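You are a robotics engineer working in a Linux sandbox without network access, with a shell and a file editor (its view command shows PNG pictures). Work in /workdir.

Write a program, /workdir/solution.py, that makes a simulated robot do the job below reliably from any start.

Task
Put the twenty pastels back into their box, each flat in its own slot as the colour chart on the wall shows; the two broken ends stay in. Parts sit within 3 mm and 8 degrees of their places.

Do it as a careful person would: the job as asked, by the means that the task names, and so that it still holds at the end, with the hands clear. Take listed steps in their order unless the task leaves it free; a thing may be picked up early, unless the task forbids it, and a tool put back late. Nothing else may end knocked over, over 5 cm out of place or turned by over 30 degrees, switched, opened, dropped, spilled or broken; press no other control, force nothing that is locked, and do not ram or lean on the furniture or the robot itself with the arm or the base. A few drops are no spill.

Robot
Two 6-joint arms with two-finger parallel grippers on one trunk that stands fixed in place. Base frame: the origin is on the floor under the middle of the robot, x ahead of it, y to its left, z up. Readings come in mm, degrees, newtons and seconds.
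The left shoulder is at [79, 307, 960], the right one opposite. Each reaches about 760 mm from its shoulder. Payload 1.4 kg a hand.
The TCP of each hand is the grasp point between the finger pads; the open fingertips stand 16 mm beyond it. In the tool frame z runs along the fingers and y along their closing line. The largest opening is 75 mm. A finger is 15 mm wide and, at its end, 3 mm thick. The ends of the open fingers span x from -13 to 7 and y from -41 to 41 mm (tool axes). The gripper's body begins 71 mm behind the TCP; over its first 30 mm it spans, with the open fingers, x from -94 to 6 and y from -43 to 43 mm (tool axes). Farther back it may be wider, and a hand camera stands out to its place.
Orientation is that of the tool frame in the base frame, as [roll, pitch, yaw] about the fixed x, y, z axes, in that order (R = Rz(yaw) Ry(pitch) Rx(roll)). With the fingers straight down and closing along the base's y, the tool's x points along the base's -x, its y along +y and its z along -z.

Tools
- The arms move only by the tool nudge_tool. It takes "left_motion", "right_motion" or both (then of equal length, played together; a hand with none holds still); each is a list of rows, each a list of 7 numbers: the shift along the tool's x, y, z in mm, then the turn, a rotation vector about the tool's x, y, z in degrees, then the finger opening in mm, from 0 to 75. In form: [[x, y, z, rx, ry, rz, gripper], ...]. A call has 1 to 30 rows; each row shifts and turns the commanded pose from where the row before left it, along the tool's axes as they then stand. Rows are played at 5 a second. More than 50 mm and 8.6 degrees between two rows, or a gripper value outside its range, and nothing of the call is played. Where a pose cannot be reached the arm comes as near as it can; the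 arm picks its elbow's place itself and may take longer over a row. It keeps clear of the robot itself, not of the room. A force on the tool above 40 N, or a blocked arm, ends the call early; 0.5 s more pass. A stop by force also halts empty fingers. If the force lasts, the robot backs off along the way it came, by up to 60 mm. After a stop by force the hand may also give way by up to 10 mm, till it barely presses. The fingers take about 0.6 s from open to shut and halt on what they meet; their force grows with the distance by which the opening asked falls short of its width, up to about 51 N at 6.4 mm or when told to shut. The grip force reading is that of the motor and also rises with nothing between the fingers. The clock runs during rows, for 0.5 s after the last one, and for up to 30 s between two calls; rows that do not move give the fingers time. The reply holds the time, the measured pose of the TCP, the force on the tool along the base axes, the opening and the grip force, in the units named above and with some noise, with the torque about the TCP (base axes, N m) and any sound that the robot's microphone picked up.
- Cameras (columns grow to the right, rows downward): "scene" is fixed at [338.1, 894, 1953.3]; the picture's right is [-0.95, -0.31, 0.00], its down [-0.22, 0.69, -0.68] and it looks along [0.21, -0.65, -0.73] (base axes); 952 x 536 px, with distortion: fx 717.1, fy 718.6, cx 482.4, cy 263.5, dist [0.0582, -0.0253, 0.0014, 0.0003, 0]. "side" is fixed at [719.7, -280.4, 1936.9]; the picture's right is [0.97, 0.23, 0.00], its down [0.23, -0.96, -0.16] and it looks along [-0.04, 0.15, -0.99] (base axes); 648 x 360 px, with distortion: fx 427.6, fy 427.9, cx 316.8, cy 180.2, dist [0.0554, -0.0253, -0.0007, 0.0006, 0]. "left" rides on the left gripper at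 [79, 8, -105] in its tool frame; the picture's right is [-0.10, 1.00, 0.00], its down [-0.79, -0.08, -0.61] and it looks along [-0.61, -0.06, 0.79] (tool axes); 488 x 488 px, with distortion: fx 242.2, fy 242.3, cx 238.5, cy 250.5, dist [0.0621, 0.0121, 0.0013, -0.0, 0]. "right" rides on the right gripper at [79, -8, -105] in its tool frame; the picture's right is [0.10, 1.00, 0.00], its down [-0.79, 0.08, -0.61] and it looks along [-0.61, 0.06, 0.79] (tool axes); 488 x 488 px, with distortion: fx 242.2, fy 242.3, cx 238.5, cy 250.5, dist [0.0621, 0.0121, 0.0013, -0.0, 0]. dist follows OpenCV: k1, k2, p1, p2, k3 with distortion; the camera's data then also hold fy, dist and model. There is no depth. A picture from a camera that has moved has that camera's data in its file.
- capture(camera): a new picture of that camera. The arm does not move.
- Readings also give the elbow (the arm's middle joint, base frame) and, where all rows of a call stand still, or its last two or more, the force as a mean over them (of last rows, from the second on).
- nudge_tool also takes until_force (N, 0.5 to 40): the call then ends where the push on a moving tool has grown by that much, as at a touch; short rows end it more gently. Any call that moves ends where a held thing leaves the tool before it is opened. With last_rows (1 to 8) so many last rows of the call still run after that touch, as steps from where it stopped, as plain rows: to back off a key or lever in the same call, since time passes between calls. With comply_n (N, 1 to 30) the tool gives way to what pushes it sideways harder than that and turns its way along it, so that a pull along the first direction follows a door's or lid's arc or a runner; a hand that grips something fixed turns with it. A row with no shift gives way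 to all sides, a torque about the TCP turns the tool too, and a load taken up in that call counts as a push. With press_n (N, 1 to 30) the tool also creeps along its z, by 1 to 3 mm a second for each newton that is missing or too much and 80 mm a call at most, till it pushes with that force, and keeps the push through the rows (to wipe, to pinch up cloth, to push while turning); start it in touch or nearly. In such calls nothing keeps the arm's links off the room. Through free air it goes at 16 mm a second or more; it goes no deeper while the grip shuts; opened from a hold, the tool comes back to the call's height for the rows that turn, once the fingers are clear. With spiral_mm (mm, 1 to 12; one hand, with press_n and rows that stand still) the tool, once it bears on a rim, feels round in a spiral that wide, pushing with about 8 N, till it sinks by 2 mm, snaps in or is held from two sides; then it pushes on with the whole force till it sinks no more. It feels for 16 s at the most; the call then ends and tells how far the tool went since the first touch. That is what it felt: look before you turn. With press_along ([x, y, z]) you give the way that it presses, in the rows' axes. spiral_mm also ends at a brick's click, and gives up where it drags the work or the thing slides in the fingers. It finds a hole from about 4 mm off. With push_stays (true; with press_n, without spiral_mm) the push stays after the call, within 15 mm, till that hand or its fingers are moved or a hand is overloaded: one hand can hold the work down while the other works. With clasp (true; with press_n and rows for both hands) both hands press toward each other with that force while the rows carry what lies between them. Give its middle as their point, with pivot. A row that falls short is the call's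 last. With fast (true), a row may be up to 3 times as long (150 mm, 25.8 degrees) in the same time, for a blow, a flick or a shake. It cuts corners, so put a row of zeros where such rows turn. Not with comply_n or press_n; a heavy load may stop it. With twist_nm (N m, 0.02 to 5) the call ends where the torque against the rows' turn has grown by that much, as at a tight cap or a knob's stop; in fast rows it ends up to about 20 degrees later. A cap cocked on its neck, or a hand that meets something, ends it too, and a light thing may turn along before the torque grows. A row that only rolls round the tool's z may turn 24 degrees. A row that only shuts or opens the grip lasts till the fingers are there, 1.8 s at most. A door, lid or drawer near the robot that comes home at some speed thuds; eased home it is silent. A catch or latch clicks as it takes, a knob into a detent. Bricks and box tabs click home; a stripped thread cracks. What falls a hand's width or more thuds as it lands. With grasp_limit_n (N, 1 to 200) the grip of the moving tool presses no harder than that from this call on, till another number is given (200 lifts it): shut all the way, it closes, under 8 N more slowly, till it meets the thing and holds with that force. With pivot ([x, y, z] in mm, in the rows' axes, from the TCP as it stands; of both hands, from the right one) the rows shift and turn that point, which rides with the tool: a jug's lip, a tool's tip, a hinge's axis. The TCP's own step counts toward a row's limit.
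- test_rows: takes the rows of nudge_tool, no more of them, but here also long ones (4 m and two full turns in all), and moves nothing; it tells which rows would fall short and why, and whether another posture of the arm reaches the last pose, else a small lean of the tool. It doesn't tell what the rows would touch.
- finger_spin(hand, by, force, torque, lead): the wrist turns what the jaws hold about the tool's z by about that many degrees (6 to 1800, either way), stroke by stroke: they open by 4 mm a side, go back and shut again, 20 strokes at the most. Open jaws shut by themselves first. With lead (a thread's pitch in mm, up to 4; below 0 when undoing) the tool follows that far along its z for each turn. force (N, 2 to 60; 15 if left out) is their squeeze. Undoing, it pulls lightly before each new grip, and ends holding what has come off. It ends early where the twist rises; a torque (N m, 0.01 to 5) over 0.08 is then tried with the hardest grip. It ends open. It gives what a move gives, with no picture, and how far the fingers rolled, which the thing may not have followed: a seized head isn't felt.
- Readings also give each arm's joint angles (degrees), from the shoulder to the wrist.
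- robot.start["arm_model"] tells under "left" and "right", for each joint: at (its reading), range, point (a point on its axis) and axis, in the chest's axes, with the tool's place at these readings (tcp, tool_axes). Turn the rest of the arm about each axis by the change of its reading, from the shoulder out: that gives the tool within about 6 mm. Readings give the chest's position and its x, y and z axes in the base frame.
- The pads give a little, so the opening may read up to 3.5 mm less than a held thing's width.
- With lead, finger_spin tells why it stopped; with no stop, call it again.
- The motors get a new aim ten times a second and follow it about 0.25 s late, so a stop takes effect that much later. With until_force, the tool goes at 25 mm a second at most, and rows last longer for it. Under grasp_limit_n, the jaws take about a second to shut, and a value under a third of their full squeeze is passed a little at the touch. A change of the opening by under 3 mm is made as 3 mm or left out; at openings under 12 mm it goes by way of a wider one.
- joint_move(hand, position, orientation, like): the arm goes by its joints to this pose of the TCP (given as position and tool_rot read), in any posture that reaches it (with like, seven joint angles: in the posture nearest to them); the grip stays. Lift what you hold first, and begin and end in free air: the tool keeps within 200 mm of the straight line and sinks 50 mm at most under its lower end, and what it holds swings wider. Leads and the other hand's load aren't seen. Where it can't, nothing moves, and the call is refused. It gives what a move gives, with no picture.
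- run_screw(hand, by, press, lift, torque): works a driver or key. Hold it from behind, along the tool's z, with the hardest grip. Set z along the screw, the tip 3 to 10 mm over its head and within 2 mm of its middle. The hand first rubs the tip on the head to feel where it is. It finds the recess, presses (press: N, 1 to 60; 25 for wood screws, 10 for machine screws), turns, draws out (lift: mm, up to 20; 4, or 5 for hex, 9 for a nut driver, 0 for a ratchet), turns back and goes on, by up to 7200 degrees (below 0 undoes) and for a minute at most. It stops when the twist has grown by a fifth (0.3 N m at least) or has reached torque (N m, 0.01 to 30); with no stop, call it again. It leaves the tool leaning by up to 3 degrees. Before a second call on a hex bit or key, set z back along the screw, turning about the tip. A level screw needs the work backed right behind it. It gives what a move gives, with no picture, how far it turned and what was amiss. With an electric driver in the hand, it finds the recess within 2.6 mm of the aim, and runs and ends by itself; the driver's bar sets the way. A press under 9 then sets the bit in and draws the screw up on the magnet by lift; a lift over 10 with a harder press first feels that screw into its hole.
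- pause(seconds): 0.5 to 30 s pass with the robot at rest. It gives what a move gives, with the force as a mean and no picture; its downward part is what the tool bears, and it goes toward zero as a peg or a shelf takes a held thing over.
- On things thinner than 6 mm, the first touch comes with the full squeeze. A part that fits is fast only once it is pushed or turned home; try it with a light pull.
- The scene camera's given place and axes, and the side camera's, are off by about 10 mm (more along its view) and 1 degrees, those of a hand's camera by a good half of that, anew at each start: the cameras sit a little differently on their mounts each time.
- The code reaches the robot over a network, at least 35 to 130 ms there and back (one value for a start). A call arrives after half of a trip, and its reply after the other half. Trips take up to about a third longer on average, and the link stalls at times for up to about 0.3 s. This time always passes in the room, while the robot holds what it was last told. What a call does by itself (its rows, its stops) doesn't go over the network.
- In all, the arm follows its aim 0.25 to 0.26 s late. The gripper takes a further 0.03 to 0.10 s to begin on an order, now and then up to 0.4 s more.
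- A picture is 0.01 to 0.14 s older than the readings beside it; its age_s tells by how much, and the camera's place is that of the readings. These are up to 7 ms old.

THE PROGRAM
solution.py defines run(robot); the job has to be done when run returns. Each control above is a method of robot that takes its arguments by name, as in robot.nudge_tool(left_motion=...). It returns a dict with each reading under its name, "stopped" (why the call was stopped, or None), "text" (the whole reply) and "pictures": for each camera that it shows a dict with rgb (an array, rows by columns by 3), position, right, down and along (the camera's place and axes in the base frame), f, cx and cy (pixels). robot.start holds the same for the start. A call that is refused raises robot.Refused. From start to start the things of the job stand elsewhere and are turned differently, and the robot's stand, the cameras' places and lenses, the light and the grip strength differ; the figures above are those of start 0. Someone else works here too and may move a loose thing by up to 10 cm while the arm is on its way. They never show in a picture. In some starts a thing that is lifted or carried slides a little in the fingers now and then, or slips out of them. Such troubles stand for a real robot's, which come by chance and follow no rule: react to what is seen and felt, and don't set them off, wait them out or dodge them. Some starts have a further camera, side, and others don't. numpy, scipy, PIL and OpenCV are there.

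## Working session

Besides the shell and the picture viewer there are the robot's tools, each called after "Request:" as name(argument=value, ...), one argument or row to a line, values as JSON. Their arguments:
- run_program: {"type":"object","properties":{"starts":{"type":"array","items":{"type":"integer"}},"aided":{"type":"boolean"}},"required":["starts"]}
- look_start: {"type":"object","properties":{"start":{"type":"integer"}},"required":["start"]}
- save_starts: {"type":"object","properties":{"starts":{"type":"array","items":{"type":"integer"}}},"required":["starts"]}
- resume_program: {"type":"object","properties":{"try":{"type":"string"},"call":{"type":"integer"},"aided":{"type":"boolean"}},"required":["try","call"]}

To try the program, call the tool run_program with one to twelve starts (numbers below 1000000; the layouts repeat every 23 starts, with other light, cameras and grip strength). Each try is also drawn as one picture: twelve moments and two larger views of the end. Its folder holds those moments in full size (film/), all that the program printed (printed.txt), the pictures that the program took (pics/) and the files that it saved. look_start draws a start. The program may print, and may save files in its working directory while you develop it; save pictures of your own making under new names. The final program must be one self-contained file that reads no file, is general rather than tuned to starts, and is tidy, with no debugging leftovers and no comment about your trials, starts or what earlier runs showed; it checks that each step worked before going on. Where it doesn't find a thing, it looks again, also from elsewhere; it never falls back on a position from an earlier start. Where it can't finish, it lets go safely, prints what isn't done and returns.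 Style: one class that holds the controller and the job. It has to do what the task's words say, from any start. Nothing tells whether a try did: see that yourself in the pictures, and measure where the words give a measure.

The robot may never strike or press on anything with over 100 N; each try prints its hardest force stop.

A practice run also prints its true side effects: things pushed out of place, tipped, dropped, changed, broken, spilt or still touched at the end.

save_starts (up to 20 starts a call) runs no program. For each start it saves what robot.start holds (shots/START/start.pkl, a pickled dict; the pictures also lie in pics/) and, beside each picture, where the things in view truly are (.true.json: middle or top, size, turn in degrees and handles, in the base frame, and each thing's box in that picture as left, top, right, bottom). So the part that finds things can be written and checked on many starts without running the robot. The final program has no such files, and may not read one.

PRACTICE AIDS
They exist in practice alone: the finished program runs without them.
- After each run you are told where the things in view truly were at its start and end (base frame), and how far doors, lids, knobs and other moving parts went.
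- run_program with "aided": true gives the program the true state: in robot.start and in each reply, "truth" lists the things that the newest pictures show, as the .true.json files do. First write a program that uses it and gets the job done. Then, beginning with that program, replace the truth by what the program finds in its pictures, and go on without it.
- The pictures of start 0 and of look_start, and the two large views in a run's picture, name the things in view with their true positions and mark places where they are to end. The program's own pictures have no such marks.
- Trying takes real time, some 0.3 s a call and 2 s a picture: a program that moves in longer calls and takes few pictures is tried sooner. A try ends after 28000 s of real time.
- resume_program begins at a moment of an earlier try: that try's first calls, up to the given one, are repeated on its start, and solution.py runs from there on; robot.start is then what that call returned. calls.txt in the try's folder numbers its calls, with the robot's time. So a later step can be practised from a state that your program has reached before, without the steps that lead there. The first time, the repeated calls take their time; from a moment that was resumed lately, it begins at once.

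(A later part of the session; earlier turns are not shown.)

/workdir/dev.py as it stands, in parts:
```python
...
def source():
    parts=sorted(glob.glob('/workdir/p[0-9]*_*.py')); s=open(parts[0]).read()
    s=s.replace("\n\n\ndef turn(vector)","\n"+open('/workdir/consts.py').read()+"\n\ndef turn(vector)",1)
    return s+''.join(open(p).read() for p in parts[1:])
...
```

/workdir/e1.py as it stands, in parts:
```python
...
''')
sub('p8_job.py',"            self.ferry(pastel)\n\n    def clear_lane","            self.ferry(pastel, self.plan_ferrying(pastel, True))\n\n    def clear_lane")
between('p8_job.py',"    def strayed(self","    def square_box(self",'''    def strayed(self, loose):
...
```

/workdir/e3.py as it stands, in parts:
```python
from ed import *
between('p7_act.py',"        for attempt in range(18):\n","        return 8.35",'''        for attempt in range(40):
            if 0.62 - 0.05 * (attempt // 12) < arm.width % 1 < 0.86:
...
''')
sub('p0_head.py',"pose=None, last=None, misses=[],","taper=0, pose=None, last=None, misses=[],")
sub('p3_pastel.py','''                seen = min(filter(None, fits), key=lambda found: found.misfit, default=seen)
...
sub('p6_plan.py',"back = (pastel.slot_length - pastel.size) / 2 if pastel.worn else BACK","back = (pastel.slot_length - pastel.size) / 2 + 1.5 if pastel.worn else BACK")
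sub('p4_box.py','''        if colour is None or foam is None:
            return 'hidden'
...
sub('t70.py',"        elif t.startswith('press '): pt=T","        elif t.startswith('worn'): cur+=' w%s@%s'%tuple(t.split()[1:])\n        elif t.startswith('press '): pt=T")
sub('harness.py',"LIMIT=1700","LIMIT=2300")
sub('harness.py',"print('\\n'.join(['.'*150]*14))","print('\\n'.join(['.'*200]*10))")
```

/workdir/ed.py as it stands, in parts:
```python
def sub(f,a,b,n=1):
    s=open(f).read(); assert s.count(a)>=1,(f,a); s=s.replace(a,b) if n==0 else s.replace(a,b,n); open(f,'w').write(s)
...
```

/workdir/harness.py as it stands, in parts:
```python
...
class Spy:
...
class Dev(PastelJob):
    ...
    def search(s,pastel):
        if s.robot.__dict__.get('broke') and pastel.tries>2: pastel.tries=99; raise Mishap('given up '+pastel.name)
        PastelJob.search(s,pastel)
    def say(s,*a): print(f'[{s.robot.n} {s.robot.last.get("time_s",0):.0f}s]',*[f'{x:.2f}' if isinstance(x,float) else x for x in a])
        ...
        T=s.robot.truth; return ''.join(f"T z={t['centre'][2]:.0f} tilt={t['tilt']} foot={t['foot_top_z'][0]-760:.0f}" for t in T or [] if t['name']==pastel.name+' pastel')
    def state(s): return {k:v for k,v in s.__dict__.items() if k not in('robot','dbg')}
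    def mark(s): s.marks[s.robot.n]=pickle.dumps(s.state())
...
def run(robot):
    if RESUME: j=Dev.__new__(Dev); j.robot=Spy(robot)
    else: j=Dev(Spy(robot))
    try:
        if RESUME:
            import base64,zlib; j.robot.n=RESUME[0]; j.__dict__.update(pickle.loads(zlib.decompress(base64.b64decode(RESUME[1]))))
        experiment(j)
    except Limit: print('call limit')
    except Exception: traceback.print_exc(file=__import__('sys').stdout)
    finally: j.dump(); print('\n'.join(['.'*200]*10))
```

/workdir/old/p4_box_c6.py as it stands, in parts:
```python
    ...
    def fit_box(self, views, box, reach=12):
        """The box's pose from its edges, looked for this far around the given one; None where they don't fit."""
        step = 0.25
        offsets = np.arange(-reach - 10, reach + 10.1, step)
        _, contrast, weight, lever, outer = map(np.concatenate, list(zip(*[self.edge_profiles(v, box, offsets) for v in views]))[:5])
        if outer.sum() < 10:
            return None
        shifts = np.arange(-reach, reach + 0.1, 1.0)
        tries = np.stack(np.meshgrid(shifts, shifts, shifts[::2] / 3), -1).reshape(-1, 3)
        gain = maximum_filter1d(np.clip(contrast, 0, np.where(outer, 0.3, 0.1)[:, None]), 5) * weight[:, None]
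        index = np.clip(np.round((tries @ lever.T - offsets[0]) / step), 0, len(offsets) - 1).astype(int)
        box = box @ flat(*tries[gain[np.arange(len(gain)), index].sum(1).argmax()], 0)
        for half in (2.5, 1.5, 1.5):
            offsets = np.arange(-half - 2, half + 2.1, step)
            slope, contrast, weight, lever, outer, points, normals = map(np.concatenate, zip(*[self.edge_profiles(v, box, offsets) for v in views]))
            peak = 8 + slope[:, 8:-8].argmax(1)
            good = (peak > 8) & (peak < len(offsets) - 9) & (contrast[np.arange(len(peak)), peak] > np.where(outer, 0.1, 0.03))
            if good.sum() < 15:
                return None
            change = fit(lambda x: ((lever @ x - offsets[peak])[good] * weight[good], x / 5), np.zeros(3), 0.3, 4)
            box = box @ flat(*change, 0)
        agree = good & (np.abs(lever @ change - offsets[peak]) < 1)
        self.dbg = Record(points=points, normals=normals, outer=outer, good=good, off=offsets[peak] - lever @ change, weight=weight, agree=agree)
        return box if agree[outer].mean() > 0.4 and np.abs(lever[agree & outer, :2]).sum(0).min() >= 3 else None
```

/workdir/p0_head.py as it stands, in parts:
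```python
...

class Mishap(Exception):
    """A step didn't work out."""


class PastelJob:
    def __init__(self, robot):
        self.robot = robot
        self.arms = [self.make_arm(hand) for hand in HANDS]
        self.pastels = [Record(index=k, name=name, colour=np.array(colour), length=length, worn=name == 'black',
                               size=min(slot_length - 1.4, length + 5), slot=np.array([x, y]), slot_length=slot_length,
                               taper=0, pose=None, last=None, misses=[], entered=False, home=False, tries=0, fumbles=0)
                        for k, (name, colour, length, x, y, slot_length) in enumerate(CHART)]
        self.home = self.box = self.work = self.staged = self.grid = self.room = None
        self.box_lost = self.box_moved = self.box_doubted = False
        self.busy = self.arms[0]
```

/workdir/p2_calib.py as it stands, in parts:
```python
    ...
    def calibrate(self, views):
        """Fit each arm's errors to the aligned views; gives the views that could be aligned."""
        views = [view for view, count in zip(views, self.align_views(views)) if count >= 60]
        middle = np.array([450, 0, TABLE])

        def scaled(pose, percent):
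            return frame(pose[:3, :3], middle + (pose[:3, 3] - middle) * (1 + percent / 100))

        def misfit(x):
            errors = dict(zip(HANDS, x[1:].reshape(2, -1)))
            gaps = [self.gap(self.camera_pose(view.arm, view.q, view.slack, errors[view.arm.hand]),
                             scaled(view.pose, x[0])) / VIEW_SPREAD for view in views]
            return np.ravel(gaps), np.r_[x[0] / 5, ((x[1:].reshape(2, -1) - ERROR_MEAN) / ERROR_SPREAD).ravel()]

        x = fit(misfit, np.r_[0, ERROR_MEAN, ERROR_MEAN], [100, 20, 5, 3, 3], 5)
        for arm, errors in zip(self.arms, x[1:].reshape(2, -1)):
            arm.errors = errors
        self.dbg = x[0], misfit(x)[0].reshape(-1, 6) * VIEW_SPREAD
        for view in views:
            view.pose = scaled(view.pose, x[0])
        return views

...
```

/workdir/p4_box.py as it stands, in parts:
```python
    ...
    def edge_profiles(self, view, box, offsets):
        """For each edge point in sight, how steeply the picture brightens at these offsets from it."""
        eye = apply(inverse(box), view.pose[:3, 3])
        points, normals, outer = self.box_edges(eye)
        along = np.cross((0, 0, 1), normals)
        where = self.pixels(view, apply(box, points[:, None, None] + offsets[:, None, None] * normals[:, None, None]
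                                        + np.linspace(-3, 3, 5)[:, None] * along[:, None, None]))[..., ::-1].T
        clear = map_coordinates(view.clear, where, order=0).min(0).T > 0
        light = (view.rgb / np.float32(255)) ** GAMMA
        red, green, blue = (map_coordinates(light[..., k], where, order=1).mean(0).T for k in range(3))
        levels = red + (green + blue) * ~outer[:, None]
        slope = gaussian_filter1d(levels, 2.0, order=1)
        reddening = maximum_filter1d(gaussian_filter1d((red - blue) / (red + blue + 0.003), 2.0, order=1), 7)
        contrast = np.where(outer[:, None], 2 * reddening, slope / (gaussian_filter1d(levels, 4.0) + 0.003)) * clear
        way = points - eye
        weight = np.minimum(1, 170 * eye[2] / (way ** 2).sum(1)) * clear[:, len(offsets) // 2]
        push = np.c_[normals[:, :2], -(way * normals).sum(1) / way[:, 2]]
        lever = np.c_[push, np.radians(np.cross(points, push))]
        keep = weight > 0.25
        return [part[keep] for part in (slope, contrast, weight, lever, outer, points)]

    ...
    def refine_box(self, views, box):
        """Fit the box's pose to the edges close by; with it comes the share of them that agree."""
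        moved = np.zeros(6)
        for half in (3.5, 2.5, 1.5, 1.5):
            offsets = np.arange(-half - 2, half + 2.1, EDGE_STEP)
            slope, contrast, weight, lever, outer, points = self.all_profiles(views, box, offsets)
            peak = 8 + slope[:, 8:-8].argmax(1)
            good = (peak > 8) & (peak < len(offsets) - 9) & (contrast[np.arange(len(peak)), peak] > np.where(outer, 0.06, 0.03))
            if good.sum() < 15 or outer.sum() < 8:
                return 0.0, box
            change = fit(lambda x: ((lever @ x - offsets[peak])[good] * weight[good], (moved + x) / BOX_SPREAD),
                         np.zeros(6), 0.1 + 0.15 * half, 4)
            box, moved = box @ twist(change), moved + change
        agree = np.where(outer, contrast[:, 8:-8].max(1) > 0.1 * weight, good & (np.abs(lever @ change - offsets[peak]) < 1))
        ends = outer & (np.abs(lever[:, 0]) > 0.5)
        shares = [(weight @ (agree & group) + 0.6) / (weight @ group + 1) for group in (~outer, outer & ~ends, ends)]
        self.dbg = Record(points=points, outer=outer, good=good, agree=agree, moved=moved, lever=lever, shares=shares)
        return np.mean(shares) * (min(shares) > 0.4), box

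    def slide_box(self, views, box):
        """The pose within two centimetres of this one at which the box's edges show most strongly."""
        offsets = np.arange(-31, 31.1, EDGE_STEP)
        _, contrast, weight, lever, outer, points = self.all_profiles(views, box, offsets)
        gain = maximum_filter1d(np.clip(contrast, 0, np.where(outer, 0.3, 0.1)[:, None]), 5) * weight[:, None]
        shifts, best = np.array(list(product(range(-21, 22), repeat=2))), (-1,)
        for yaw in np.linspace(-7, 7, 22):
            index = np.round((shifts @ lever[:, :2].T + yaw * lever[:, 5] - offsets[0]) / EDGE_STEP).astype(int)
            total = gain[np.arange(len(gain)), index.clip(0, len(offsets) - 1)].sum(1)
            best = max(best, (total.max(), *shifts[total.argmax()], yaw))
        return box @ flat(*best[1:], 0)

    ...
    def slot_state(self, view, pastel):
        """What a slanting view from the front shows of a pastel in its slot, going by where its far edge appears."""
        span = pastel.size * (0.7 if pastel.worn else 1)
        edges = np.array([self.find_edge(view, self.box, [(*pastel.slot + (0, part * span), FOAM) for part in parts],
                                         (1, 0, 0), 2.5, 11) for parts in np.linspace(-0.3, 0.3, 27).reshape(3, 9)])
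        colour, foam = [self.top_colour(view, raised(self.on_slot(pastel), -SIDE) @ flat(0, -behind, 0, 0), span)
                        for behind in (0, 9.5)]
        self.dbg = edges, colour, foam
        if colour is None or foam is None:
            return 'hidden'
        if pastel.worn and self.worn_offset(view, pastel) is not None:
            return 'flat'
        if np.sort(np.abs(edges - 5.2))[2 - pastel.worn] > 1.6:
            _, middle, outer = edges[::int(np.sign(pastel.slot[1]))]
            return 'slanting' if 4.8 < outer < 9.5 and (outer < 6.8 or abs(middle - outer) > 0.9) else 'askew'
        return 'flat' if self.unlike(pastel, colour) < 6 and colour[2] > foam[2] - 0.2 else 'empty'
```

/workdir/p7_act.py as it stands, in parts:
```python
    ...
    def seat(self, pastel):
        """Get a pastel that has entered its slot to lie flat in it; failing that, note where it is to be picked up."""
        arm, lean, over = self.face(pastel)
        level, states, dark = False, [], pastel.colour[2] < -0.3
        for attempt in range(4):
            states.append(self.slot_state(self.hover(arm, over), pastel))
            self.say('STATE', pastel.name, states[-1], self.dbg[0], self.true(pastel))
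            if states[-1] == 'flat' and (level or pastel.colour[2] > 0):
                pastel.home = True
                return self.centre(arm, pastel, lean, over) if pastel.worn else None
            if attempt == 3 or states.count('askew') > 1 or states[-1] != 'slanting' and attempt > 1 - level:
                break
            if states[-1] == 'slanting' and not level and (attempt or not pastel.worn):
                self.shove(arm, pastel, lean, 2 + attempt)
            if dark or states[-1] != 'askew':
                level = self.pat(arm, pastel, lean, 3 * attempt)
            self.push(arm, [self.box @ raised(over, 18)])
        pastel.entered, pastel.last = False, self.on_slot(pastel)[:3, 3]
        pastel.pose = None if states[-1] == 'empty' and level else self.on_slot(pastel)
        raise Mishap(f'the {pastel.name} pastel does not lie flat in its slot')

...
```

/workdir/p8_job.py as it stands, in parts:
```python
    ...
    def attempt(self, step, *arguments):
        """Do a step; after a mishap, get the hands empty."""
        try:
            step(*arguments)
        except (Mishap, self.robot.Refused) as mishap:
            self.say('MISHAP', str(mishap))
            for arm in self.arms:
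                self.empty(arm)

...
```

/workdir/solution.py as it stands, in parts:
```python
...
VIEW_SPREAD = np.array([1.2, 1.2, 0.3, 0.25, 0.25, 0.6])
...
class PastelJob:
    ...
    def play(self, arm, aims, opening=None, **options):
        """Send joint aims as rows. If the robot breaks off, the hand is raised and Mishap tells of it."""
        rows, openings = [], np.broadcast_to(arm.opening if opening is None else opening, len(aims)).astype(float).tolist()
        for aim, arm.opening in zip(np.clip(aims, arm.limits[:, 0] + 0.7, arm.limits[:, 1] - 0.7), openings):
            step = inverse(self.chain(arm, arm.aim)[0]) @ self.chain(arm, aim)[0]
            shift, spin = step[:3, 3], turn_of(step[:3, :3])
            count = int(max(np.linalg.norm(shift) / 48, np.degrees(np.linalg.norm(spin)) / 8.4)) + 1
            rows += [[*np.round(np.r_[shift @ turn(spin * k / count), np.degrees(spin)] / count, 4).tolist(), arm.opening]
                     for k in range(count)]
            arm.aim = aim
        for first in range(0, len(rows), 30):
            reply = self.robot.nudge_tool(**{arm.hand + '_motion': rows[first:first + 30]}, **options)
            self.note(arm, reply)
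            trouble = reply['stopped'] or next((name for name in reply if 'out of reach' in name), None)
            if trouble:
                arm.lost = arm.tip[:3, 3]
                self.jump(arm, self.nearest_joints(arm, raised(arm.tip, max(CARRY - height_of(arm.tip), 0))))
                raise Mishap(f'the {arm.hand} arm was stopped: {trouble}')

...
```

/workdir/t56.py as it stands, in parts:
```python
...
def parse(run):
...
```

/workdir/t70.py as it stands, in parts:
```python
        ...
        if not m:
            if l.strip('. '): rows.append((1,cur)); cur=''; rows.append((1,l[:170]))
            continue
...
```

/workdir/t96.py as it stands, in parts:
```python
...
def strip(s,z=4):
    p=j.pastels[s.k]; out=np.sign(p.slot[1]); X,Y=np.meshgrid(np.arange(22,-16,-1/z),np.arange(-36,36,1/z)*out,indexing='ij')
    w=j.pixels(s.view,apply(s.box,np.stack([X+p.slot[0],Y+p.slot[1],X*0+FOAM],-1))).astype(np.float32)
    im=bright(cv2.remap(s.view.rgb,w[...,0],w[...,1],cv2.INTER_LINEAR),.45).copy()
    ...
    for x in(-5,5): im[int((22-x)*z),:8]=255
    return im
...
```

```bash
cd /workdir; cat > e4.py <<'E'
from ed import *
sub('p4_box.py',"4.8 < outer < 9.5 and","4.8 < outer < 10.2 and")
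sub('p4_box.py',"lever, outer, points)]","lever, outer)]")
sub('p4_box.py',"slope, contrast, weight, lever, outer, points = ","slope, contrast, weight, lever, outer = ")
sub('p4_box.py',"_, contrast, weight, lever, outer, points = ","_, contrast, weight, lever, outer = ")
sub('p4_box.py',"        self.dbg = Record(points=points, outer=outer, good=good, agree=agree, moved=moved, lever=lever, shares=shares)\n","")
sub('p2_calib.py',"        self.dbg = x[0], misfit(x)[0].reshape(-1, 6) * VIEW_SPREAD\n","")
sub('p0_head.py','''class Mishap(Exception):
    """A step didn't work out."""


class PastelJob:
    def __init__(self, robot):
        self.robot = robot
''','''class PastelJob:
    """The controller and the job. A step that doesn't work out raises RuntimeError, and is then taken up anew."""

    def __init__(self, robot):
        self.robot = robot
        self.mishaps = (RuntimeError, ValueError, robot.Refused)
''')
import glob
for f in glob.glob('p[0-9]_*.py'):
    s=open(f).read(); s=s.replace('(Mishap, self.robot.Refused)','self.mishaps').replace('raise Mishap(','raise RuntimeError(').replace('the hand is raised and Mishap tells of it','the hand is raised and the step given up'); open(f,'w').write(s)
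sub('harness.py',"raise Mishap(","raise RuntimeError(")
sub('harness.py',"('robot','dbg')","('robot','dbg','mishaps')")
sub('harness.py',"j.robot=Spy(robot)\n","j.robot=Spy(robot); j.mishaps=(RuntimeError,robot.Refused)\n")
sub('p8_job.py',"            self.say('MISHAP', str(mishap))\n","            self.say('MISHAP', str(mishap))\n            print('Trying again:', mishap)\n")
sub('p7_act.py',"""                pastel.home = True
""","""                pastel.home = True
                print(f'The {pastel.name} pastel is in its slot.')
""")
sub('t70.py',"            if l.strip('. '):","            if l.strip('. ') and not l.startswith(('The ','Trying')):")
E
python3 e4.py; cat > final.py <<'E'
import re,ast
from dev import source
s=source()
s=''.join(l for l in s.splitlines(True) if not re.match(r'\s*self\.(say\(|rep\(|mark\(|dbg =|share =)',l))
s+='\n\ndef run(robot):\n    PastelJob(robot).run()\n'
compile(s,'s','exec'); open('solution.py','w').write(s)
T=ast.parse(s)
for n in ast.walk(T):
    name=n.name if isinstance(n,ast.FunctionDef) else None
    if name and len(re.findall(r'\b'+name+r'\b',s))<2: print('unused',name)
for name in set(re.findall(r'\b[A-Z][A-Z_]{2,}\b',s)):
    if len(re.findall(r'\b'+name+r'\b',s))<2: print('unused',name)
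for f in ast.walk(T):
    if isinstance(f,ast.FunctionDef):
        st={n.id for n in ast.walk(f) if isinstance(n,ast.Name) and isinstance(n.ctx,ast.Store)}|{a.arg for a in f.args.args}; ld={n.id for n in ast.walk(f) if isinstance(n,ast.Name) and isinstance(n.ctx,ast.Load)}
        if st-ld-{'_'}: print('unused in',f.name,st-ld-{'_'})
L=s.split('\n'); print(len(L),'lines;',sum(len(l)>120 for l in L),'long')
E
python3 final.py; grep -n "Mishap\|dbg\|\.say" solution.py; awk 'length>120' solution.py
```

```text
unused __init__
unused hits
unused MORPH_CLOSE
unused RANSAC
unused YXZ
unused INTER_NEAREST
unused ZYX
unused MORPH_OPEN
1641 lines; 42 long
FINGER = np.array([[(7, 0, 0), (-6, 0, 0), (7, 3, 0), (-6, 3, 0), (9, 0, -30), (8, 7, -30), (-27, 0, -30), (-27, 7, -30)],
SHORT = 40.0                    # a shorter one would jam on the slant, so it is led to the slot's end before it is let go
        return np.degrees([bearing, first, second, pitch - first - second, roll, spin]) * arm.signs + (0, 0, 90, 90, 90, 0)
        return (cv2.remap(image, where, None, cv2.INTER_CUBIC), cv2.remap(view.clear, where, None, cv2.INTER_NEAREST) > 0,
        fine, broad = [cv2.GaussianBlur(level, (0, 0), s) / (cv2.GaussianBlur(wood, (0, 0), s) + 1e-3) for s in (0.9, 8)]
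            np.add.at(normal, (columns[:, :, None], columns[:, None]), np.einsum('n,nai,naj->nij', weight, slope, slope))
                if width < 28 and -14 < length - pastel.length < 20 and self.unlike(pastel, np.median(tones[part], 0)) < 6:
                inside = self.outline_depth(view, pose @ twist(change[:6]), self.corners(length + change[6], worn), where)
        """Find the pastels on the table in the views and note their poses; one that isn't seen keeps the pose it has."""
                fits = [self.fit_pastel(view, seen.pose @ flat(0, 0, yaw, 0) @ flat(2, 0, 0, 0), pastel.size - 1, colour,
        dark = np.float32(seen * np.where((tones[..., 2] < -0.7) & (tones[..., 1] < -0.3) & (tones[..., 1] > -1.4), 1, -1))
        """Points of the box's outline and of the slots' edges that show from this place, each with its way to the light."""
            good = (peak > 8) & (peak < len(offsets) - 9) & (contrast[np.arange(len(peak)), peak] > np.where(outer, 0.06, 0.03))
        agree = np.where(outer, contrast[:, 8:-8].max(1) > 0.1 * weight, good & (np.abs(lever @ change - offsets[peak]) < 1))
        right, left = [self.find_edge(view, view.tip @ held.pose, [(x, y, SIDE / 2) for x in places], (0, 1, 0), -2.5, 2.5)
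        """How far along its slot the worn pastel lies from the middle, going by the dark gaps; None if it isn't flat."""
        points = [(*pastel.slot + (x, y), FOAM) for x in np.arange(-1.5, 4.6, 0.75) for y in np.linspace(-0.48, 0.48, 97) * pastel.slot_length]
        self.note(arm, self.robot.joint_move(hand=arm.hand, position=pose[:3, 3].tolist(), like=np.insert(q, 2, 0).tolist(),
                                             orientation=Rotation.from_matrix(pose[:3, :3]).as_euler('xyz', True).tolist()))
        rows, openings = [], np.broadcast_to(arm.opening if opening is None else opening, len(aims)).astype(float).tolist()
            rows += [[*np.round(np.r_[shift @ turn(spin * k / count), np.degrees(spin)] / count, 4).tolist(), arm.opening]
        """Go the last bit to a pose: each joint takes a run-up and is aimed beyond its goal by what friction keeps back."""
        return Record(point=point, outward=outward, short=pastel.size < SHORT, pose=twist([*point, -outward * TILT, 0, 0])
        """How well a grasp suits the pastel's slot, a bent arm being the steadier; below zero the slot is out of reach."""
        return ease if ease <= 0 else min(ease, 5) + 0.5 * min(self.nearest_joints(grasp.arm, tip)[2], 68) - 0.12 * abs(grasp.lean)
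        """The pose in the box of shut fingers that stand on the foam in line with a slot, this far out from its inner end."""
        options = sorted(((self.entry_merit(box, pastel, grasp), grasp) for grasp in grasps), key=lambda option: -option[0])
        for (merit, placer), turn in product(self.placers(self.box, pastel) if height_of(pastel.pose) < SIDE else (), (0, 180)):
                options.append((merit + min(ease, 6) + min(room, 5) - 0.2 * abs(grasp.lean) + (grasp.arm is self.busy), grasp))
        """A grasp, and a free spot where it can lay the pastel for a grasp that suits its slot, or else anywhere; or None."""
                options.append((cost - 2 * own[0][0] + 6 * (arm is not grasp.arm), grasp, [placer for _, placer in own]))
        """Press the low end down into the slot; gives how high over the foam the pastel's axis then is at the fingers."""
            aimed = (abs(off[0]) < (0.5 if len(limits) == 3 else 0.4) + 0.02 * attempt and abs(off[1]) < (1.2 if pastel.worn else 3)
                 if self.unlike(pastel, seen.colour, seen.length) < 4 and all(apart(seen.pose, miss) > 10 for miss in pastel.misses)]
            pastel.pose = min(found, key=lambda seen: self.unlike(pastel, seen.colour, seen.length) + 10 * seen.misfit).pose
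            leans = [next((lean for lean in choice if self.ease(arm, tip(box, lean)) > 0), None) for box in (start, goal)]
        return arm, [tip(start @ frame(turn(part * turn_of(change[:3, :3])), part * change[:3, 3]), np.interp(part, (0, 1), leans))
        arm, tips = self.begin_stroke(lambda: self.stroke(self.box, self.work @ flat(-8, 0, 0, 0), self.pastels[9].slot[0] + 5,
        return min(self.box_distance(box, apply(pastel.pose, self.corners(pastel.size))).min() for box in self.lane()) < 17
        """Put the most urgent of these pastels that can be got at into its slot, or at least bring it nearer to that."""
            states = {pastel.index: self.slot_state(view, pastel) for pastel in unseen if abs(pastel.slot[0] - first.slot[0]) < 45}
                busy = any(pastel.entered and not pastel.home or pastel.home and pastel.slot[0] < FRONT_ROW for pastel in self.pastels)
```

```bash
cd /workdir && ls && wc -l solution.py && awk 'length>120 {print FILENAME": "FNR": "length}' solution.py | wc -l && cat final.py && grep -n "def hits" -A14 p2_calib.py && grep -n "hits" p*.py | head
```

```text
bak43
consts.py
dev.py
e1.py
e2.py
e3.py
e4.py
e5.py
ed.py
exp_base.py
final.py
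free.pkl
grips.pkl
harness.py
kin.py
mk.py
mkrep.py
old
old2
p0_head.py
p1_arm.py
p2_calib.py
p3_pastel.py
p4_box.py
p5_move.py
p6_plan.py
p7_act.py
p8_job.py
past.pkl
pics
pr.sh
presses.pkl
runs
settles.pkl
sfm.py
sfm17.pkl
shots
solution.py
start0
states.pkl
summ.py
t1.py
t10.py
t100.py
t101.py
t102.py
t103.py
t104.py
t105.py
t106.py
t107.py
t108.py
t109.py
t11.py
t110.py
t111.py
t112.py
t113.py
t114.py
t115.py
t116.sh
t117.py
t12.py
t120.py
t121.py
t122.py
t123.py
t124.py
t125.py
t126.py
t127.py
t128.py
t129.py
t13.py
t130.py
t131.py
t132.py
t133.py
t134.py
t135.py
t136.py
t137.py
t138.py
t139.py
t14.py
t140.py
t15.py
t16.py
t17.py
t18.py
t19.py
t2.py
t20.py
t21.py
t22.py
t23.py
t24.py
t25.py
t26.py
t27.py
t28.py
t29.py
t3.py
t30.py
t31.py
t32.py
t33.py
t34.py
t35.py
t36.py
t37.py
t38.py
t39.py
t4.py
t40.py
t41.py
t42.py
t43.py
t44.py
t45.py
t46.py
t47.py
t48.py
t49.py
t5.py
t50.py
t51.py
t52.py
t53.py
t54.py
t55.py
t56.py
t57.py
t6.py
t60.py
t61.py
t62.py
t63.py
t64.py
t65.py
t66.py
t67.py
t7.py
t70.py
t71.py
t72.py
t73.py
t74.py
t75.py
t76.py
t77.py
t78.py
t79.py
t8.py
t80.py
t81.py
t82.py
t83.py
t84.py
t85.py
t86.py
t87.py
t88.py
t89.py
t9.py
t90.py
t91.py
t92.py
t93.py
t94.py
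t95.py
t96.py
t97.py
t98.py
t99.py
v
x1.py
x10.py
x11.py
x12.py
x13.py
x14.py
x15.py
x2.py
x20.py
x21.py
x22.py
x3.py
x4.py
x5.py
x6.py
x7.py
x8.py
x9.py
1640 solution.py
42
import re,ast
from dev import source
s=source()
s=''.join(l for l in s.splitlines(True) if not re.match(r'\s*self\.(say\(|rep\(|mark\(|dbg =|share =)',l))
s+='\n\ndef run(robot):\n    PastelJob(robot).run()\n'
compile(s,'s','exec'); open('solution.py','w').write(s)
T=ast.parse(s)
for n in ast.walk(T):
    name=n.name if isinstance(n,ast.FunctionDef) else None
    if name and len(re.findall(r'\b'+name+r'\b',s))<2: print('unused',name)
for name in set(re.findall(r'\b[A-Z][A-Z_]{2,}\b',s)):
    if len(re.findall(r'\b'+name+r'\b',s))<2: print('unused',name)
for f in ast.walk(T):
    if isinstance(f,ast.FunctionDef):
        st={n.id for n in ast.walk(f) if isinstance(n,ast.Name) and isinstance(n.ctx,ast.Store)}|{a.arg for a in f.args.args}; ld={n.id for n in ast.walk(f) if isinstance(n,ast.Name) and isinstance(n.ctx,ast.Load)}
        if st-ld-{'_'}: print('unused in',f.name,st-ld-{'_'})
L=s.split('\n'); print(len(L),'lines;',sum(len(l)>120 for l in L),'long')
24:    def hits(pose, rays, height):
25-        """Where rays from a camera at this pose meet the level plane of that height."""
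26-        way = rays @ pose[:3, :3].T
27-        return pose[:3, 3] + way * ((height - pose[2, 3]) / np.minimum(way[:, 2], -1e-3))[:, None]
28-
29-    def plan_view(self, view, image, plane, size, step):
30-        """The image laid on a plane: rows along its x, columns along its y, and which of its pixels are in sight."""
31-        a, b = [np.arange(-half, half + step / 2, step) for half in size]
32-        grid = apply(plane, np.stack(np.broadcast_arrays(a[:, None], b[None, :], 0.0), -1))
33-        where = self.pixels(view, grid).astype(np.float32)
34-        return (cv2.remap(image, where, None, cv2.INTER_CUBIC), cv2.remap(view.clear, where, None, cv2.INTER_NEAREST) > 0,
35-                grid)
36-
37-    # ------------------------------------------------------------------ calibration
38-
p2_calib.py:24:    def hits(pose, rays, height):
```

```bash
cd /workdir && sed -n 1,420p solution.py
```

```text
"""Put twenty pastels back into their box, each into the slot that the colour chart gives it."""
from itertools import combinations, product
from types import SimpleNamespace as Record

import cv2
import numpy as np
from scipy.ndimage import distance_transform_edt, gaussian_filter1d, map_coordinates, maximum_filter1d
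from scipy.optimize import linear_sum_assignment
from scipy.spatial.transform import Rotation

HANDS = ('left', 'right')
JOINTS = [0, 1, 3, 4, 5, 6]     # the readings that belong to real joints
TABLE = 760.0                   # the calibration makes this the height of the table top
DOWN = np.diag([-1.0, 1.0, -1.0])
GAMMA = 2.2

# The hand. Its frame here is that of the TCP moved to the ends of the fingers.
TIP = 16.0
TIP_SPAN = 78.0                 # between the middles of the open fingertips
TIP_CORNER = (6.3, 0, -2.7)     # the place between the fingertips' corners that the hand's camera sees
FINGER = np.array([[(7, 0, 0), (-6, 0, 0), (7, 3, 0), (-6, 3, 0), (9, 0, -30), (8, 7, -30), (-27, 0, -30), (-27, 7, -30)],
                   [(9, 0, -30), (8, 7, -30), (-27, 0, -30), (-27, 7, -30), (11, 0, -85), (6, 27, -66), (6, 27, -85),
                    (-55, 0, -66)]], float)
BULGES = [(110, 0, -121), (-94, 43, -100), (-94, -43, -100)]   # the camera and the corners of the body
STAND = np.array([183, 862])    # they clear the robot's stand where they are this far ahead, or this high

# The arm's errors: its foot's pose, joint offsets, sag, backlash and the camera's pose on the hand.
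ERROR_SPREAD = np.r_[8, 8, 6, 1, 1, 1.5, 2, 2, 3, 3, 3, 0.5, 0.5, 0.4, [0.06] * 6, [0.4] * 3, [0.6] * 3]
ERROR_MEAN = np.r_[0, 0, 0, 0, -0.5, 0, [0] * 5, 0.5, 0, 0.5, 0.2, 0.06, 0, 0.05, 0.07, 0.07, [0] * 6]
VIEW_SPREAD = np.array([1.2, 1.2, 0.3, 0.25, 0.25, 0.6])

STRAIGHT_ELBOW = 28.0           # the elbow is kept bent beyond this reading
LAG = np.array([0.38, 1.2, 0.95, 0.95, 0.68, 0.62])     # degrees by which friction stops each joint short of its aim
STIFFNESS = np.array([1400, 1400, 1400, 175, 175, 175])     # N mm a degree
CARRY = 60.0                    # height of the fingertips on the way across the table
WOOD = np.array([0.39, 0.56])

# Poses for looking over the table, for the right arm: bearing, distance, height, yaw from the bearing, lean, roll.
SURVEY = [(-16, 400, 124, 100, -10, 0), (-16, 490, 124, 100, 0, 0), (32, 490, 124, 100, -10, 0),
          (32, 400, 124, 100, -10, 0), (24, 450, 124, 50, 0, 0), (22, 568, 106, 0, 30, 0),
          (32, 450, 124, -100, -10, 0), (28, 460, 44, -70, 0, 12), (0, 400, 124, -100, -10, 0),
          (8, 400, 124, -50, -10, 0), (-8, 400, 124, -50, -10, 0), (14, 440, 44, 10, 0, 0)]
REST = (-30, 300, 175, 0, 0, 0)

# The box: x runs to its far end, y to its left.
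BOX = np.array([101.9, 63.8])   # half of its length and of its width
RIM, FOAM, SLOT_WIDTH = 22.0, 15.7, 10.8
OVERHANG = 22.0                 # how far it may stand out over the table's edge while it is filled
FRONT_ROW = -80.0               # it is drawn near by the slots before this line, so they are filled last

EDGE_STEP = 0.25
BOX_SPREAD = np.array([8, 8, 1.2, 0.6, 0.6, 8])

SIDE, DIAGONAL = 10.0, 14.1
HUE_SCALE = np.diag([1 / 0.11, 1 / 0.2])
# The chart, column by column from the back: name, tones against the wood, length, and the slot's x, y and length.
CHART = [
    ('yellow', (-0.39, 0.32, 0.32), 54, 88.2, 30.5, 55.3),
    ('light green', (-1.48, -0.20, 0.05), 52, 68.6, 29.9, 54.8),
    ('teal', (-2.70, -0.60, -0.33), 50, 49.3, 29.9, 53.5),
    ('dark green', (-1.65, -0.61, -0.53), 53, 30.5, 28.9, 56.3),
    ('sky blue', (-2.29, -1.03, -0.25), 52, 10.8, 29.0, 55.0),
    ('royal blue', (-1.46, -1.43, -0.38), 51, -8.9, 28.6, 54.6),
    ('navy blue', (-0.84, -1.04, -0.52), 51, -28.8, 28.6, 55.2),
    ('umber', (-0.37, -0.54, -0.41), 51, -48.3, 29.1, 54.5),
    ('dark grey', (-0.52, -0.69, -0.59), 51, -67.6, 28.3, 54.9),
    ('black', (-0.51, -0.69, -0.74), 41, -87.0, 27.7, 54.8),
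    ('white', (-0.49, -0.60, 0.70), 34, 87.5, -21.8, 35.4),
    ('ochre', (-0.28, -0.14, 0.40), 34, 68.2, -23.6, 37.8),
    ('peach', (-0.29, -0.41, 0.60), 53, 48.9, -32.2, 54.5),
    ('light orange', (-0.06, 0.65, 0.13), 52, 29.4, -33.2, 53.7),
    ('dark orange', (0.24, 0.13, 0.09), 52, 9.4, -33.1, 53.8),
    ('red', (0.74, -0.53, -0.02), 52, -10.4, -33.0, 54.5),
    ('magenta', (0.49, -1.32, 0.19), 51, -29.9, -33.6, 52.5),
    ('violet', (-0.21, -1.45, -0.01), 51, -49.0, -33.9, 52.2),
    ('sienna', (0.12, -0.29, -0.11), 49, -69.1, -33.8, 51.8),
    ('dark brown', (-0.08, -0.50, -0.34), 49, -88.9, -33.6, 52.1),
]

BITE = 4.3                      # how far a held pastel stands out below the fingertips
HOLD = 13.0                     # the fingers take it this far from the end that goes into the slot first
LEANS = (0, 8, -8, 15, -15, 22, -22, 28)
TILT = 10.0                     # it enters the slot with its outer end tilted down by this angle,
BACK = 6.5                      # and this far from the slot's end
SHORT = 40.0                    # a shorter one would jam on the slant, so it is led to the slot's end before it is let go
BEHIND = 16.0                   # the fingers that shove it home start this far from the slot's other end


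def turn(vector):
    return cv2.Rodrigues(np.asarray(vector, float))[0]


def turn_of(matrix):
    return Rotation.from_matrix(matrix).as_rotvec()


def frame(rotation=np.eye(3), position=(0, 0, 0)):
    result = np.eye(4)
    result[:3, :3], result[:3, 3] = rotation, position
    return result


def twist(values):
    """Frame from a shift in mm and a rotation vector in degrees."""
    return frame(turn(np.radians(values[3:])), values[:3])


def flat(x, y, yaw, z=TABLE):
    return twist([x, y, z, 0, 0, yaw])


def raised(pose, rise):
    return frame(position=(0, 0, rise)) @ pose


def height_of(pose):
    return pose[2, 3] - TABLE


def yaw_of(pose):
    return np.degrees(np.arctan2(pose[1, 0], pose[0, 0]))


def flattened(pose):
    return flat(*pose[:2, 3], yaw_of(pose))


def apply(pose, points):
    return np.asarray(points, float) @ pose[:3, :3].T + pose[:3, 3]


def apart(a, b):
    return np.hypot(*(a[:2, 3] - b[:2, 3]))


def inverse(pose):
    return frame(pose[:3, :3].T, -pose[:3, :3].T @ pose[:3, 3])


def tool_pose(position, yaw, lean=0.0, roll=0.0):
    """Fingers down; at yaw 0 the camera is on the robot's side and a lean points the fingers away from it."""
    return frame(Rotation.from_euler('ZYX', [yaw, -lean, roll], degrees=True).as_matrix() @ DOWN, position)


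def make_grasp(arm, turn=0, lean=0, roll=0, shift=0.0):
    """How an arm takes a pastel: the hand's angles against it, and how far beyond its middle the fingers are."""
    return Record(arm=arm, turn=turn, lean=lean, roll=roll, shift=shift)


def fit(residuals, x, scale, rounds, steps=1e-3):
    """Gauss-Newton; residuals(x) gives the data's misfit, weighted against outliers, and the priors' misfit."""
    x = np.array(x, float)
    for width in np.broadcast_to(scale, rounds):
        data, prior = residuals(x)
        now = np.r_[data, prior]
        slope = np.array([(np.concatenate(residuals(x + step)) - now) / steps for step in steps * np.eye(len(x))])
        weight = np.r_[1 / (1 + (data / width) ** 2), np.ones(len(prior))]
        x -= np.linalg.solve((slope * weight) @ slope.T, (slope * weight) @ now)
    return x


class PastelJob:
    """The controller and the job. A step that doesn't work out raises RuntimeError, and is then taken up anew."""

    def __init__(self, robot):
        self.robot = robot
        self.mishaps = (RuntimeError, ValueError, robot.Refused)
        self.arms = [self.make_arm(hand) for hand in HANDS]
        self.pastels = [Record(index=k, name=name, colour=np.array(colour), length=length, worn=name == 'black',
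                               size=min(slot_length - 1.4, length + 5), slot=np.array([x, y]), slot_length=slot_length,
                               taper=0, pose=None, last=None, misses=[], entered=False, home=False, tries=0, fumbles=0)
                        for k, (name, colour, length, x, y, slot_length) in enumerate(CHART)]
        self.home = self.box = self.work = self.staged = self.grid = self.room = None
        self.box_lost = self.box_moved = self.box_doubted = False
        self.busy = self.arms[0]

    # ------------------------------------------------------------------ kinematics

    def make_arm(self, hand):
        start = self.robot.start
        model = start['arm_model'][hand]
        axes, origin = np.array(start['chest axes']).T, np.array(start['chest position'])
        axis = np.array(model['axis'])[JOINTS] @ axes.T
        arm = Record(hand=hand, side=1 if hand == 'left' else -1, at=np.array(model['at'])[JOINTS],
                     limits=np.array(model['range'], float)[JOINTS],
                     point=np.array(model['point'])[JOINTS] @ axes.T + origin,
                     axis=axis / np.linalg.norm(axis, axis=1)[:, None],
                     tool=frame(Rotation.from_matrix(axes @ np.array(model['tool_axes']).T).as_matrix(),
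                                axes @ np.array(model['tcp']) + origin),
                     errors=ERROR_MEAN, opening=75.0)
        picture = start['pictures'][hand]
        arm.mount = inverse(self.read_pose(arm, start)) @ self.picture_pose(picture)
        arm.eye = frame(position=(0, 0, -TIP)) @ arm.mount
        arm.focal = np.array([picture['f'], picture.get('fy', picture['f'])])
        arm.centre = np.array([picture['cx'], picture['cy']])
        arm.size = picture['rgb'].shape[:2]
        arm.dist = np.array(picture.get('dist', np.zeros(5)), float)
        arm.q = arm.aim = self.read_joints(arm, start)
        arm.slack, arm.lag, arm.wood, arm.held, arm.offsets = np.zeros(6), LAG, WOOD, None, []
        tool, points, axes = self.chain(arm, np.array([0, 0, 90, 90, 90, 0]))
        wrist = np.r_[points[5, :2], points[4, 2]]
        arm.wrist = apply(inverse(tool), wrist)
        arm.links = np.diff([*points[:4], wrist], axis=0)[:, [0, 2]]
        arm.signs = np.sign([axes[0, 2], 1, 1, 1, axes[4, 0], axes[5, 2]])
        return arm

    @staticmethod
    def read_pose(arm, reply):
        return frame(Rotation.from_euler('xyz', reply[arm.hand + '_tool_rot'], degrees=True).as_matrix(),
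                     reply[arm.hand + '_position'])

    @staticmethod
    def picture_pose(picture):
        axes = np.array([picture[name] for name in ('right', 'down', 'along')]).T
        return frame(Rotation.from_matrix(axes).as_matrix(), picture['position'])

    def read_joints(self, arm, reply):
        return self.refine_joints(arm, np.array(reply[arm.hand + '_joint angles'])[JOINTS], self.read_pose(arm, reply))

    def refine_joints(self, arm, coarse, pose):
        """Joint angles made to agree with a pose reading, which has finer steps."""
        end, points, axes = self.chain(arm, coarse)
        slope = self.jacobian(end, points, axes)
        return coarse + np.linalg.solve(slope.T @ slope + 0.05 * np.eye(6), slope.T @ self.gap(end, pose))

    @staticmethod
    def chain(arm, q):
        """The tool's pose as the motors read it, with a point on each joint's axis and that axis."""
        rotation, shift, points, axes = np.eye(3), np.zeros(3), [], []
        for point, axis, angle in zip(arm.point, arm.axis, np.radians(q - arm.at)):
            points.append(rotation @ point + shift)
            axes.append(rotation @ axis)
            rotation = rotation @ turn(axis * angle)
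            shift = points[-1] - rotation @ point
        return frame(rotation, shift) @ arm.tool, np.array(points), np.array(axes)

    @staticmethod
    def jacobian(end, points, axes):
        return np.radians(np.vstack([np.cross(axes, end[:3, 3] - points).T, 200 * axes.T]))

    @staticmethod
    def gap(pose, goal):
        return np.r_[goal[:3, 3] - pose[:3, 3], 200 * turn_of(goal[:3, :3] @ pose[:3, :3].T)]

    def tip_pose(self, arm, q, slack=np.zeros(6), errors=None):
        """Where the point between the fingertips truly is: the readings corrected for offsets, sag and backlash."""
        base, offsets, sag, backlash, _ = np.split(arm.errors if errors is None else errors, [6, 11, 14, 20])
        shoulder, elbow, wrist = np.sin(np.radians(np.cumsum(q[1:4])))
        load = np.array([0.55 * shoulder + 0.35 * elbow + 0.1 * wrist, 0.75 * elbow + 0.25 * wrist, wrist])
        true = q + np.r_[0, offsets] + np.r_[0, sag * load, 0, 0] + backlash * slack
        foot = frame(position=arm.point[0])
        return foot @ twist(base) @ inverse(foot) @ self.chain(arm, true)[0] @ frame(position=(0, 0, TIP))

    def camera_pose(self, arm, q, slack=np.zeros(6), errors=None):
        errors = arm.errors if errors is None else errors
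        return self.tip_pose(arm, q, slack, errors) @ twist(errors[20:]) @ arm.eye

    @staticmethod
    def ideal_joints(arm, tool):
        """Joint angles for a pose of the TCP, elbow up, or those that stretch the arm toward it."""
        x, y, z = apply(tool, arm.wrist) - arm.point[0]
        bearing = np.arctan2(y, x)
        pitch, roll, spin = Rotation.from_matrix(turn((0, 0, -bearing)) @ tool[:3, :3] @ DOWN).as_euler('YXZ')
        shoulder, upper, fore, hand = arm.links
        reach = np.array([np.hypot(x, y), z]) - shoulder - hand[1] * np.array([np.sin(pitch), np.cos(pitch)])
        a, b, c = np.linalg.norm([upper, fore, reach], axis=1)
        bend = np.arccos(np.clip((c * c - a * a - b * b) / (2 * a * b), -1, 1))
        first = np.arctan2(*reach) - np.arctan2(b * np.sin(bend), a + b * np.cos(bend))
        second = bend - np.arctan2(*fore)
        return np.degrees([bearing, first, second, pitch - first - second, roll, spin]) * arm.signs + (0, 0, 90, 90, 90, 0)

    def nearest_joints(self, arm, tip, slack=np.zeros(6)):
        tool = tip @ frame(position=(0, 0, -TIP))
        for _ in range(3):
            q = self.ideal_joints(arm, tool)
            tool = self.chain(arm, q)[0] @ inverse(self.tip_pose(arm, q, slack)) @ tip
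        return self.ideal_joints(arm, tool)

    @staticmethod
    def stand_room(tip):
        return (apply(tip, BULGES)[:, [0, 2]] - STAND).max(1).min()

    def ease(self, arm, tip):
        """How many degrees the joints have to spare at this pose of the fingertips; below zero it is out of reach."""
        q = self.nearest_joints(arm, tip)
        return min(*(q - arm.limits[:, 0] - 3), *(arm.limits[:, 1] - 3 - q), (q[2] - STRAIGHT_ELBOW) / 2,
                   self.stand_room(tip) / 2)

    # ------------------------------------------------------------------ camera geometry

    @staticmethod
    def pixels(view, points):
        """Pixel positions of points of the room."""
        local = (np.asarray(points, float) - view.pose[:3, 3]) @ view.pose[:3, :3]
        n = np.clip(local[..., :2] / np.maximum(local[..., 2:], 1.0), -3, 3)
        k1, k2, p1, p2, _ = view.arm.dist
        x, y = n[..., 0], n[..., 1]
        r2 = x * x + y * y
        gain = 1 + k1 * np.minimum(r2, 2.5) + k2 * np.minimum(r2, 2.5) ** 2
        bent = np.stack([x * gain + 2 * p1 * x * y + p2 * (r2 + 2 * x * x),
                         y * gain + 2 * p2 * x * y + p1 * (r2 + 2 * y * y)], -1)
        return bent * view.arm.focal + view.arm.centre

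    @staticmethod
    def rays(arm, pixels):
        """Directions, in the camera's axes, of the rays through these pixels."""
        bent = (np.asarray(pixels, float).reshape(-1, 1, 2) - arm.centre) / arm.focal
        n = cv2.undistortPoints(bent, np.eye(3), arm.dist)[:, 0]
        return np.c_[n, np.ones(len(n))]

    @staticmethod
    def hits(pose, rays, height):
        """Where rays from a camera at this pose meet the level plane of that height."""
        way = rays @ pose[:3, :3].T
        return pose[:3, 3] + way * ((height - pose[2, 3]) / np.minimum(way[:, 2], -1e-3))[:, None]

    def plan_view(self, view, image, plane, size, step):
        """The image laid on a plane: rows along its x, columns along its y, and which of its pixels are in sight."""
        a, b = [np.arange(-half, half + step / 2, step) for half in size]
        grid = apply(plane, np.stack(np.broadcast_arrays(a[:, None], b[None, :], 0.0), -1))
        where = self.pixels(view, grid).astype(np.float32)
        return (cv2.remap(image, where, None, cv2.INTER_CUBIC), cv2.remap(view.clear, where, None, cv2.INTER_NEAREST) > 0,
                grid)

    # ------------------------------------------------------------------ calibration

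    def wood_features(self, view):
        """Marks in the table's grain: their rays, rough places and descriptors."""
        step, half = 0.8, 280
        plane = flat(*view.pose[:2, 3], 0)
        image, clear, _ = self.plan_view(view, view.rgb, plane, (half, half), step)
        image = image.astype(np.float32)
        wood = (clear & (image[..., 0] > 1.4 * image[..., 2]) & (image[..., 0] > 55)).astype(np.float32)
        level = np.log(image[..., :2].sum(2) + 10) * wood
        fine, broad = [cv2.GaussianBlur(level, (0, 0), s) / (cv2.GaussianBlur(wood, (0, 0), s) + 1e-3) for s in (0.9, 8)]
        grain = np.clip(128 + 900 * (fine - broad) * wood, 0, 255).astype(np.uint8)
        marks, descriptors = cv2.SIFT_create(1500, contrastThreshold=0.02, edgeThreshold=15).detectAndCompute(
            grain, cv2.erode(wood.astype(np.uint8), np.ones((11, 11))))
        if len(marks) < 20:
            return None
        places = apply(plane, [((m.pt[1] - 0.25) * step - half, (m.pt[0] - 0.25) * step - half, 0) for m in marks])
        return Record(rays=apply(inverse(view.pose), places), places=places[:, :2], descriptors=descriptors)

    @staticmethod
    def match_features(a, b, gate):
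        near = ((a.places[:, None] - b.places[None]) ** 2).sum(2) < gate ** 2
        found = cv2.BFMatcher().knnMatch(a.descriptors, b.descriptors, 2, near.astype(np.uint8))
        pairs = np.array([(m[0].queryIdx, m[0].trainIdx) for m in found
                          if len(m) == 2 and m[0].distance < 0.8 * m[1].distance])
        if len(pairs) < 12:
            return None
        mapping, good = cv2.findHomography(a.places[pairs[:, 0]], b.places[pairs[:, 1]], cv2.RANSAC, 1.5)
        if mapping is None or good.sum() < 10:
            return None
        pairs = pairs[good[:, 0] > 0]
        return pairs[np.linspace(0, len(pairs) - 1, min(len(pairs), 60)).astype(int)]

    def align_views(self, views):
        """Move the cameras till all views agree on where the marks of the grain lie; gives each view's mark count."""
        marks = [self.wood_features(view) for view in views]
        owner, rays = [], []
        for i, a in enumerate(marks):
            for j, b in enumerate(marks[:i]):
                pairs = self.match_features(a, b, 90) if a and b else None
                if pairs is not None:
                    owner += [(i, j)] * len(pairs)
                    rays += list(np.stack([a.rays[pairs[:, 0]], b.rays[pairs[:, 1]]], 1))
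        if not owner:
            return np.zeros(len(views))
        owner, rays = np.array(owner), np.array(rays)

        def mismatch(shifts, extra):
            poses = np.array([view.pose @ twist(shift) for view, shift in zip(views, shifts)])[owner]
            poses = poses @ np.array([twist(extra[:6]), twist(extra[6:])])
            way = np.einsum('nkij,nkj->nki', poses[..., :3, :3], rays)
            way *= (TABLE - poses[..., 2:3, 3]) / way[..., 2:]
            spots = poses[..., :2, 3] + way[..., :2]
            return (spots[:, 0] - spots[:, 1]) * 240 / np.linalg.norm(way, axis=2).mean(1)[:, None]

        shifts = np.zeros((len(views), 6))
        stiffness = np.tile([0.05, 0.05, 0.05, 0.2, 0.2, 0.2], len(views)) ** 2
        columns = (owner[:, :, None] * 6 + np.arange(6)).reshape(-1, 12)
        for width in (30, 15, 6, 3, 1.5, 1, 0.7, 0.7, 0.7, 0.7):
            misfit = mismatch(shifts, np.zeros(12))
            slope = np.stack([(mismatch(shifts, step) - misfit) / 1e-3 for step in 1e-3 * np.eye(12)], 2)
            weight = 1 / (1 + (misfit ** 2).sum(1) / width ** 2)
            normal, push = np.diag(stiffness), stiffness * shifts.ravel()
            np.add.at(normal, (columns[:, :, None], columns[:, None]), np.einsum('n,nai,naj->nij', weight, slope, slope))
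            np.add.at(push, columns, np.einsum('n,nai,na->ni', weight, slope, misfit))
            shifts -= np.linalg.solve(normal, push).reshape(-1, 6)
        for view, shift in zip(views, shifts):
            view.pose = view.pose @ twist(shift)
        return np.bincount(owner[weight > 0.3].ravel(), minlength=len(views))

    def calibrate(self, views):
        """Fit each arm's errors to the aligned views; gives the views that could be aligned."""
        views = [view for view, count in zip(views, self.align_views(views)) if count >= 60]
        middle = np.array([450, 0, TABLE])

        def scaled(pose, percent):
            return frame(pose[:3, :3], middle + (pose[:3, 3] - middle) * (1 + percent / 100))

        def misfit(x):
            errors = dict(zip(HANDS, x[1:].reshape(2, -1)))
            gaps = [self.gap(self.camera_pose(view.arm, view.q, view.slack, errors[view.arm.hand]),
                             scaled(view.pose, x[0])) / VIEW_SPREAD for view in views]
            return np.ravel(gaps), np.r_[x[0] / 5, ((x[1:].reshape(2, -1) - ERROR_MEAN) / ERROR_SPREAD).ravel()]

        x = fit(misfit, np.r_[0, ERROR_MEAN, ERROR_MEAN], [100, 20, 5, 3, 3], 5)
        for arm, errors in zip(self.arms, x[1:].reshape(2, -1)):
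            arm.errors = errors
        for view in views:
            view.pose = scaled(view.pose, x[0])
        return views

    def find_fingers(self, arm, views):
        """From pictures with the fingers wide open: where the camera sits, going by their tips."""
        level = np.mean([(view.rgb[..., 0] / 255.0) ** GAMMA for view in views], 0).astype(np.float32)
        level = cv2.GaussianBlur(level, (0, 0), 0.7)
        seen = level > 0.3 * np.median(level[:180])
```

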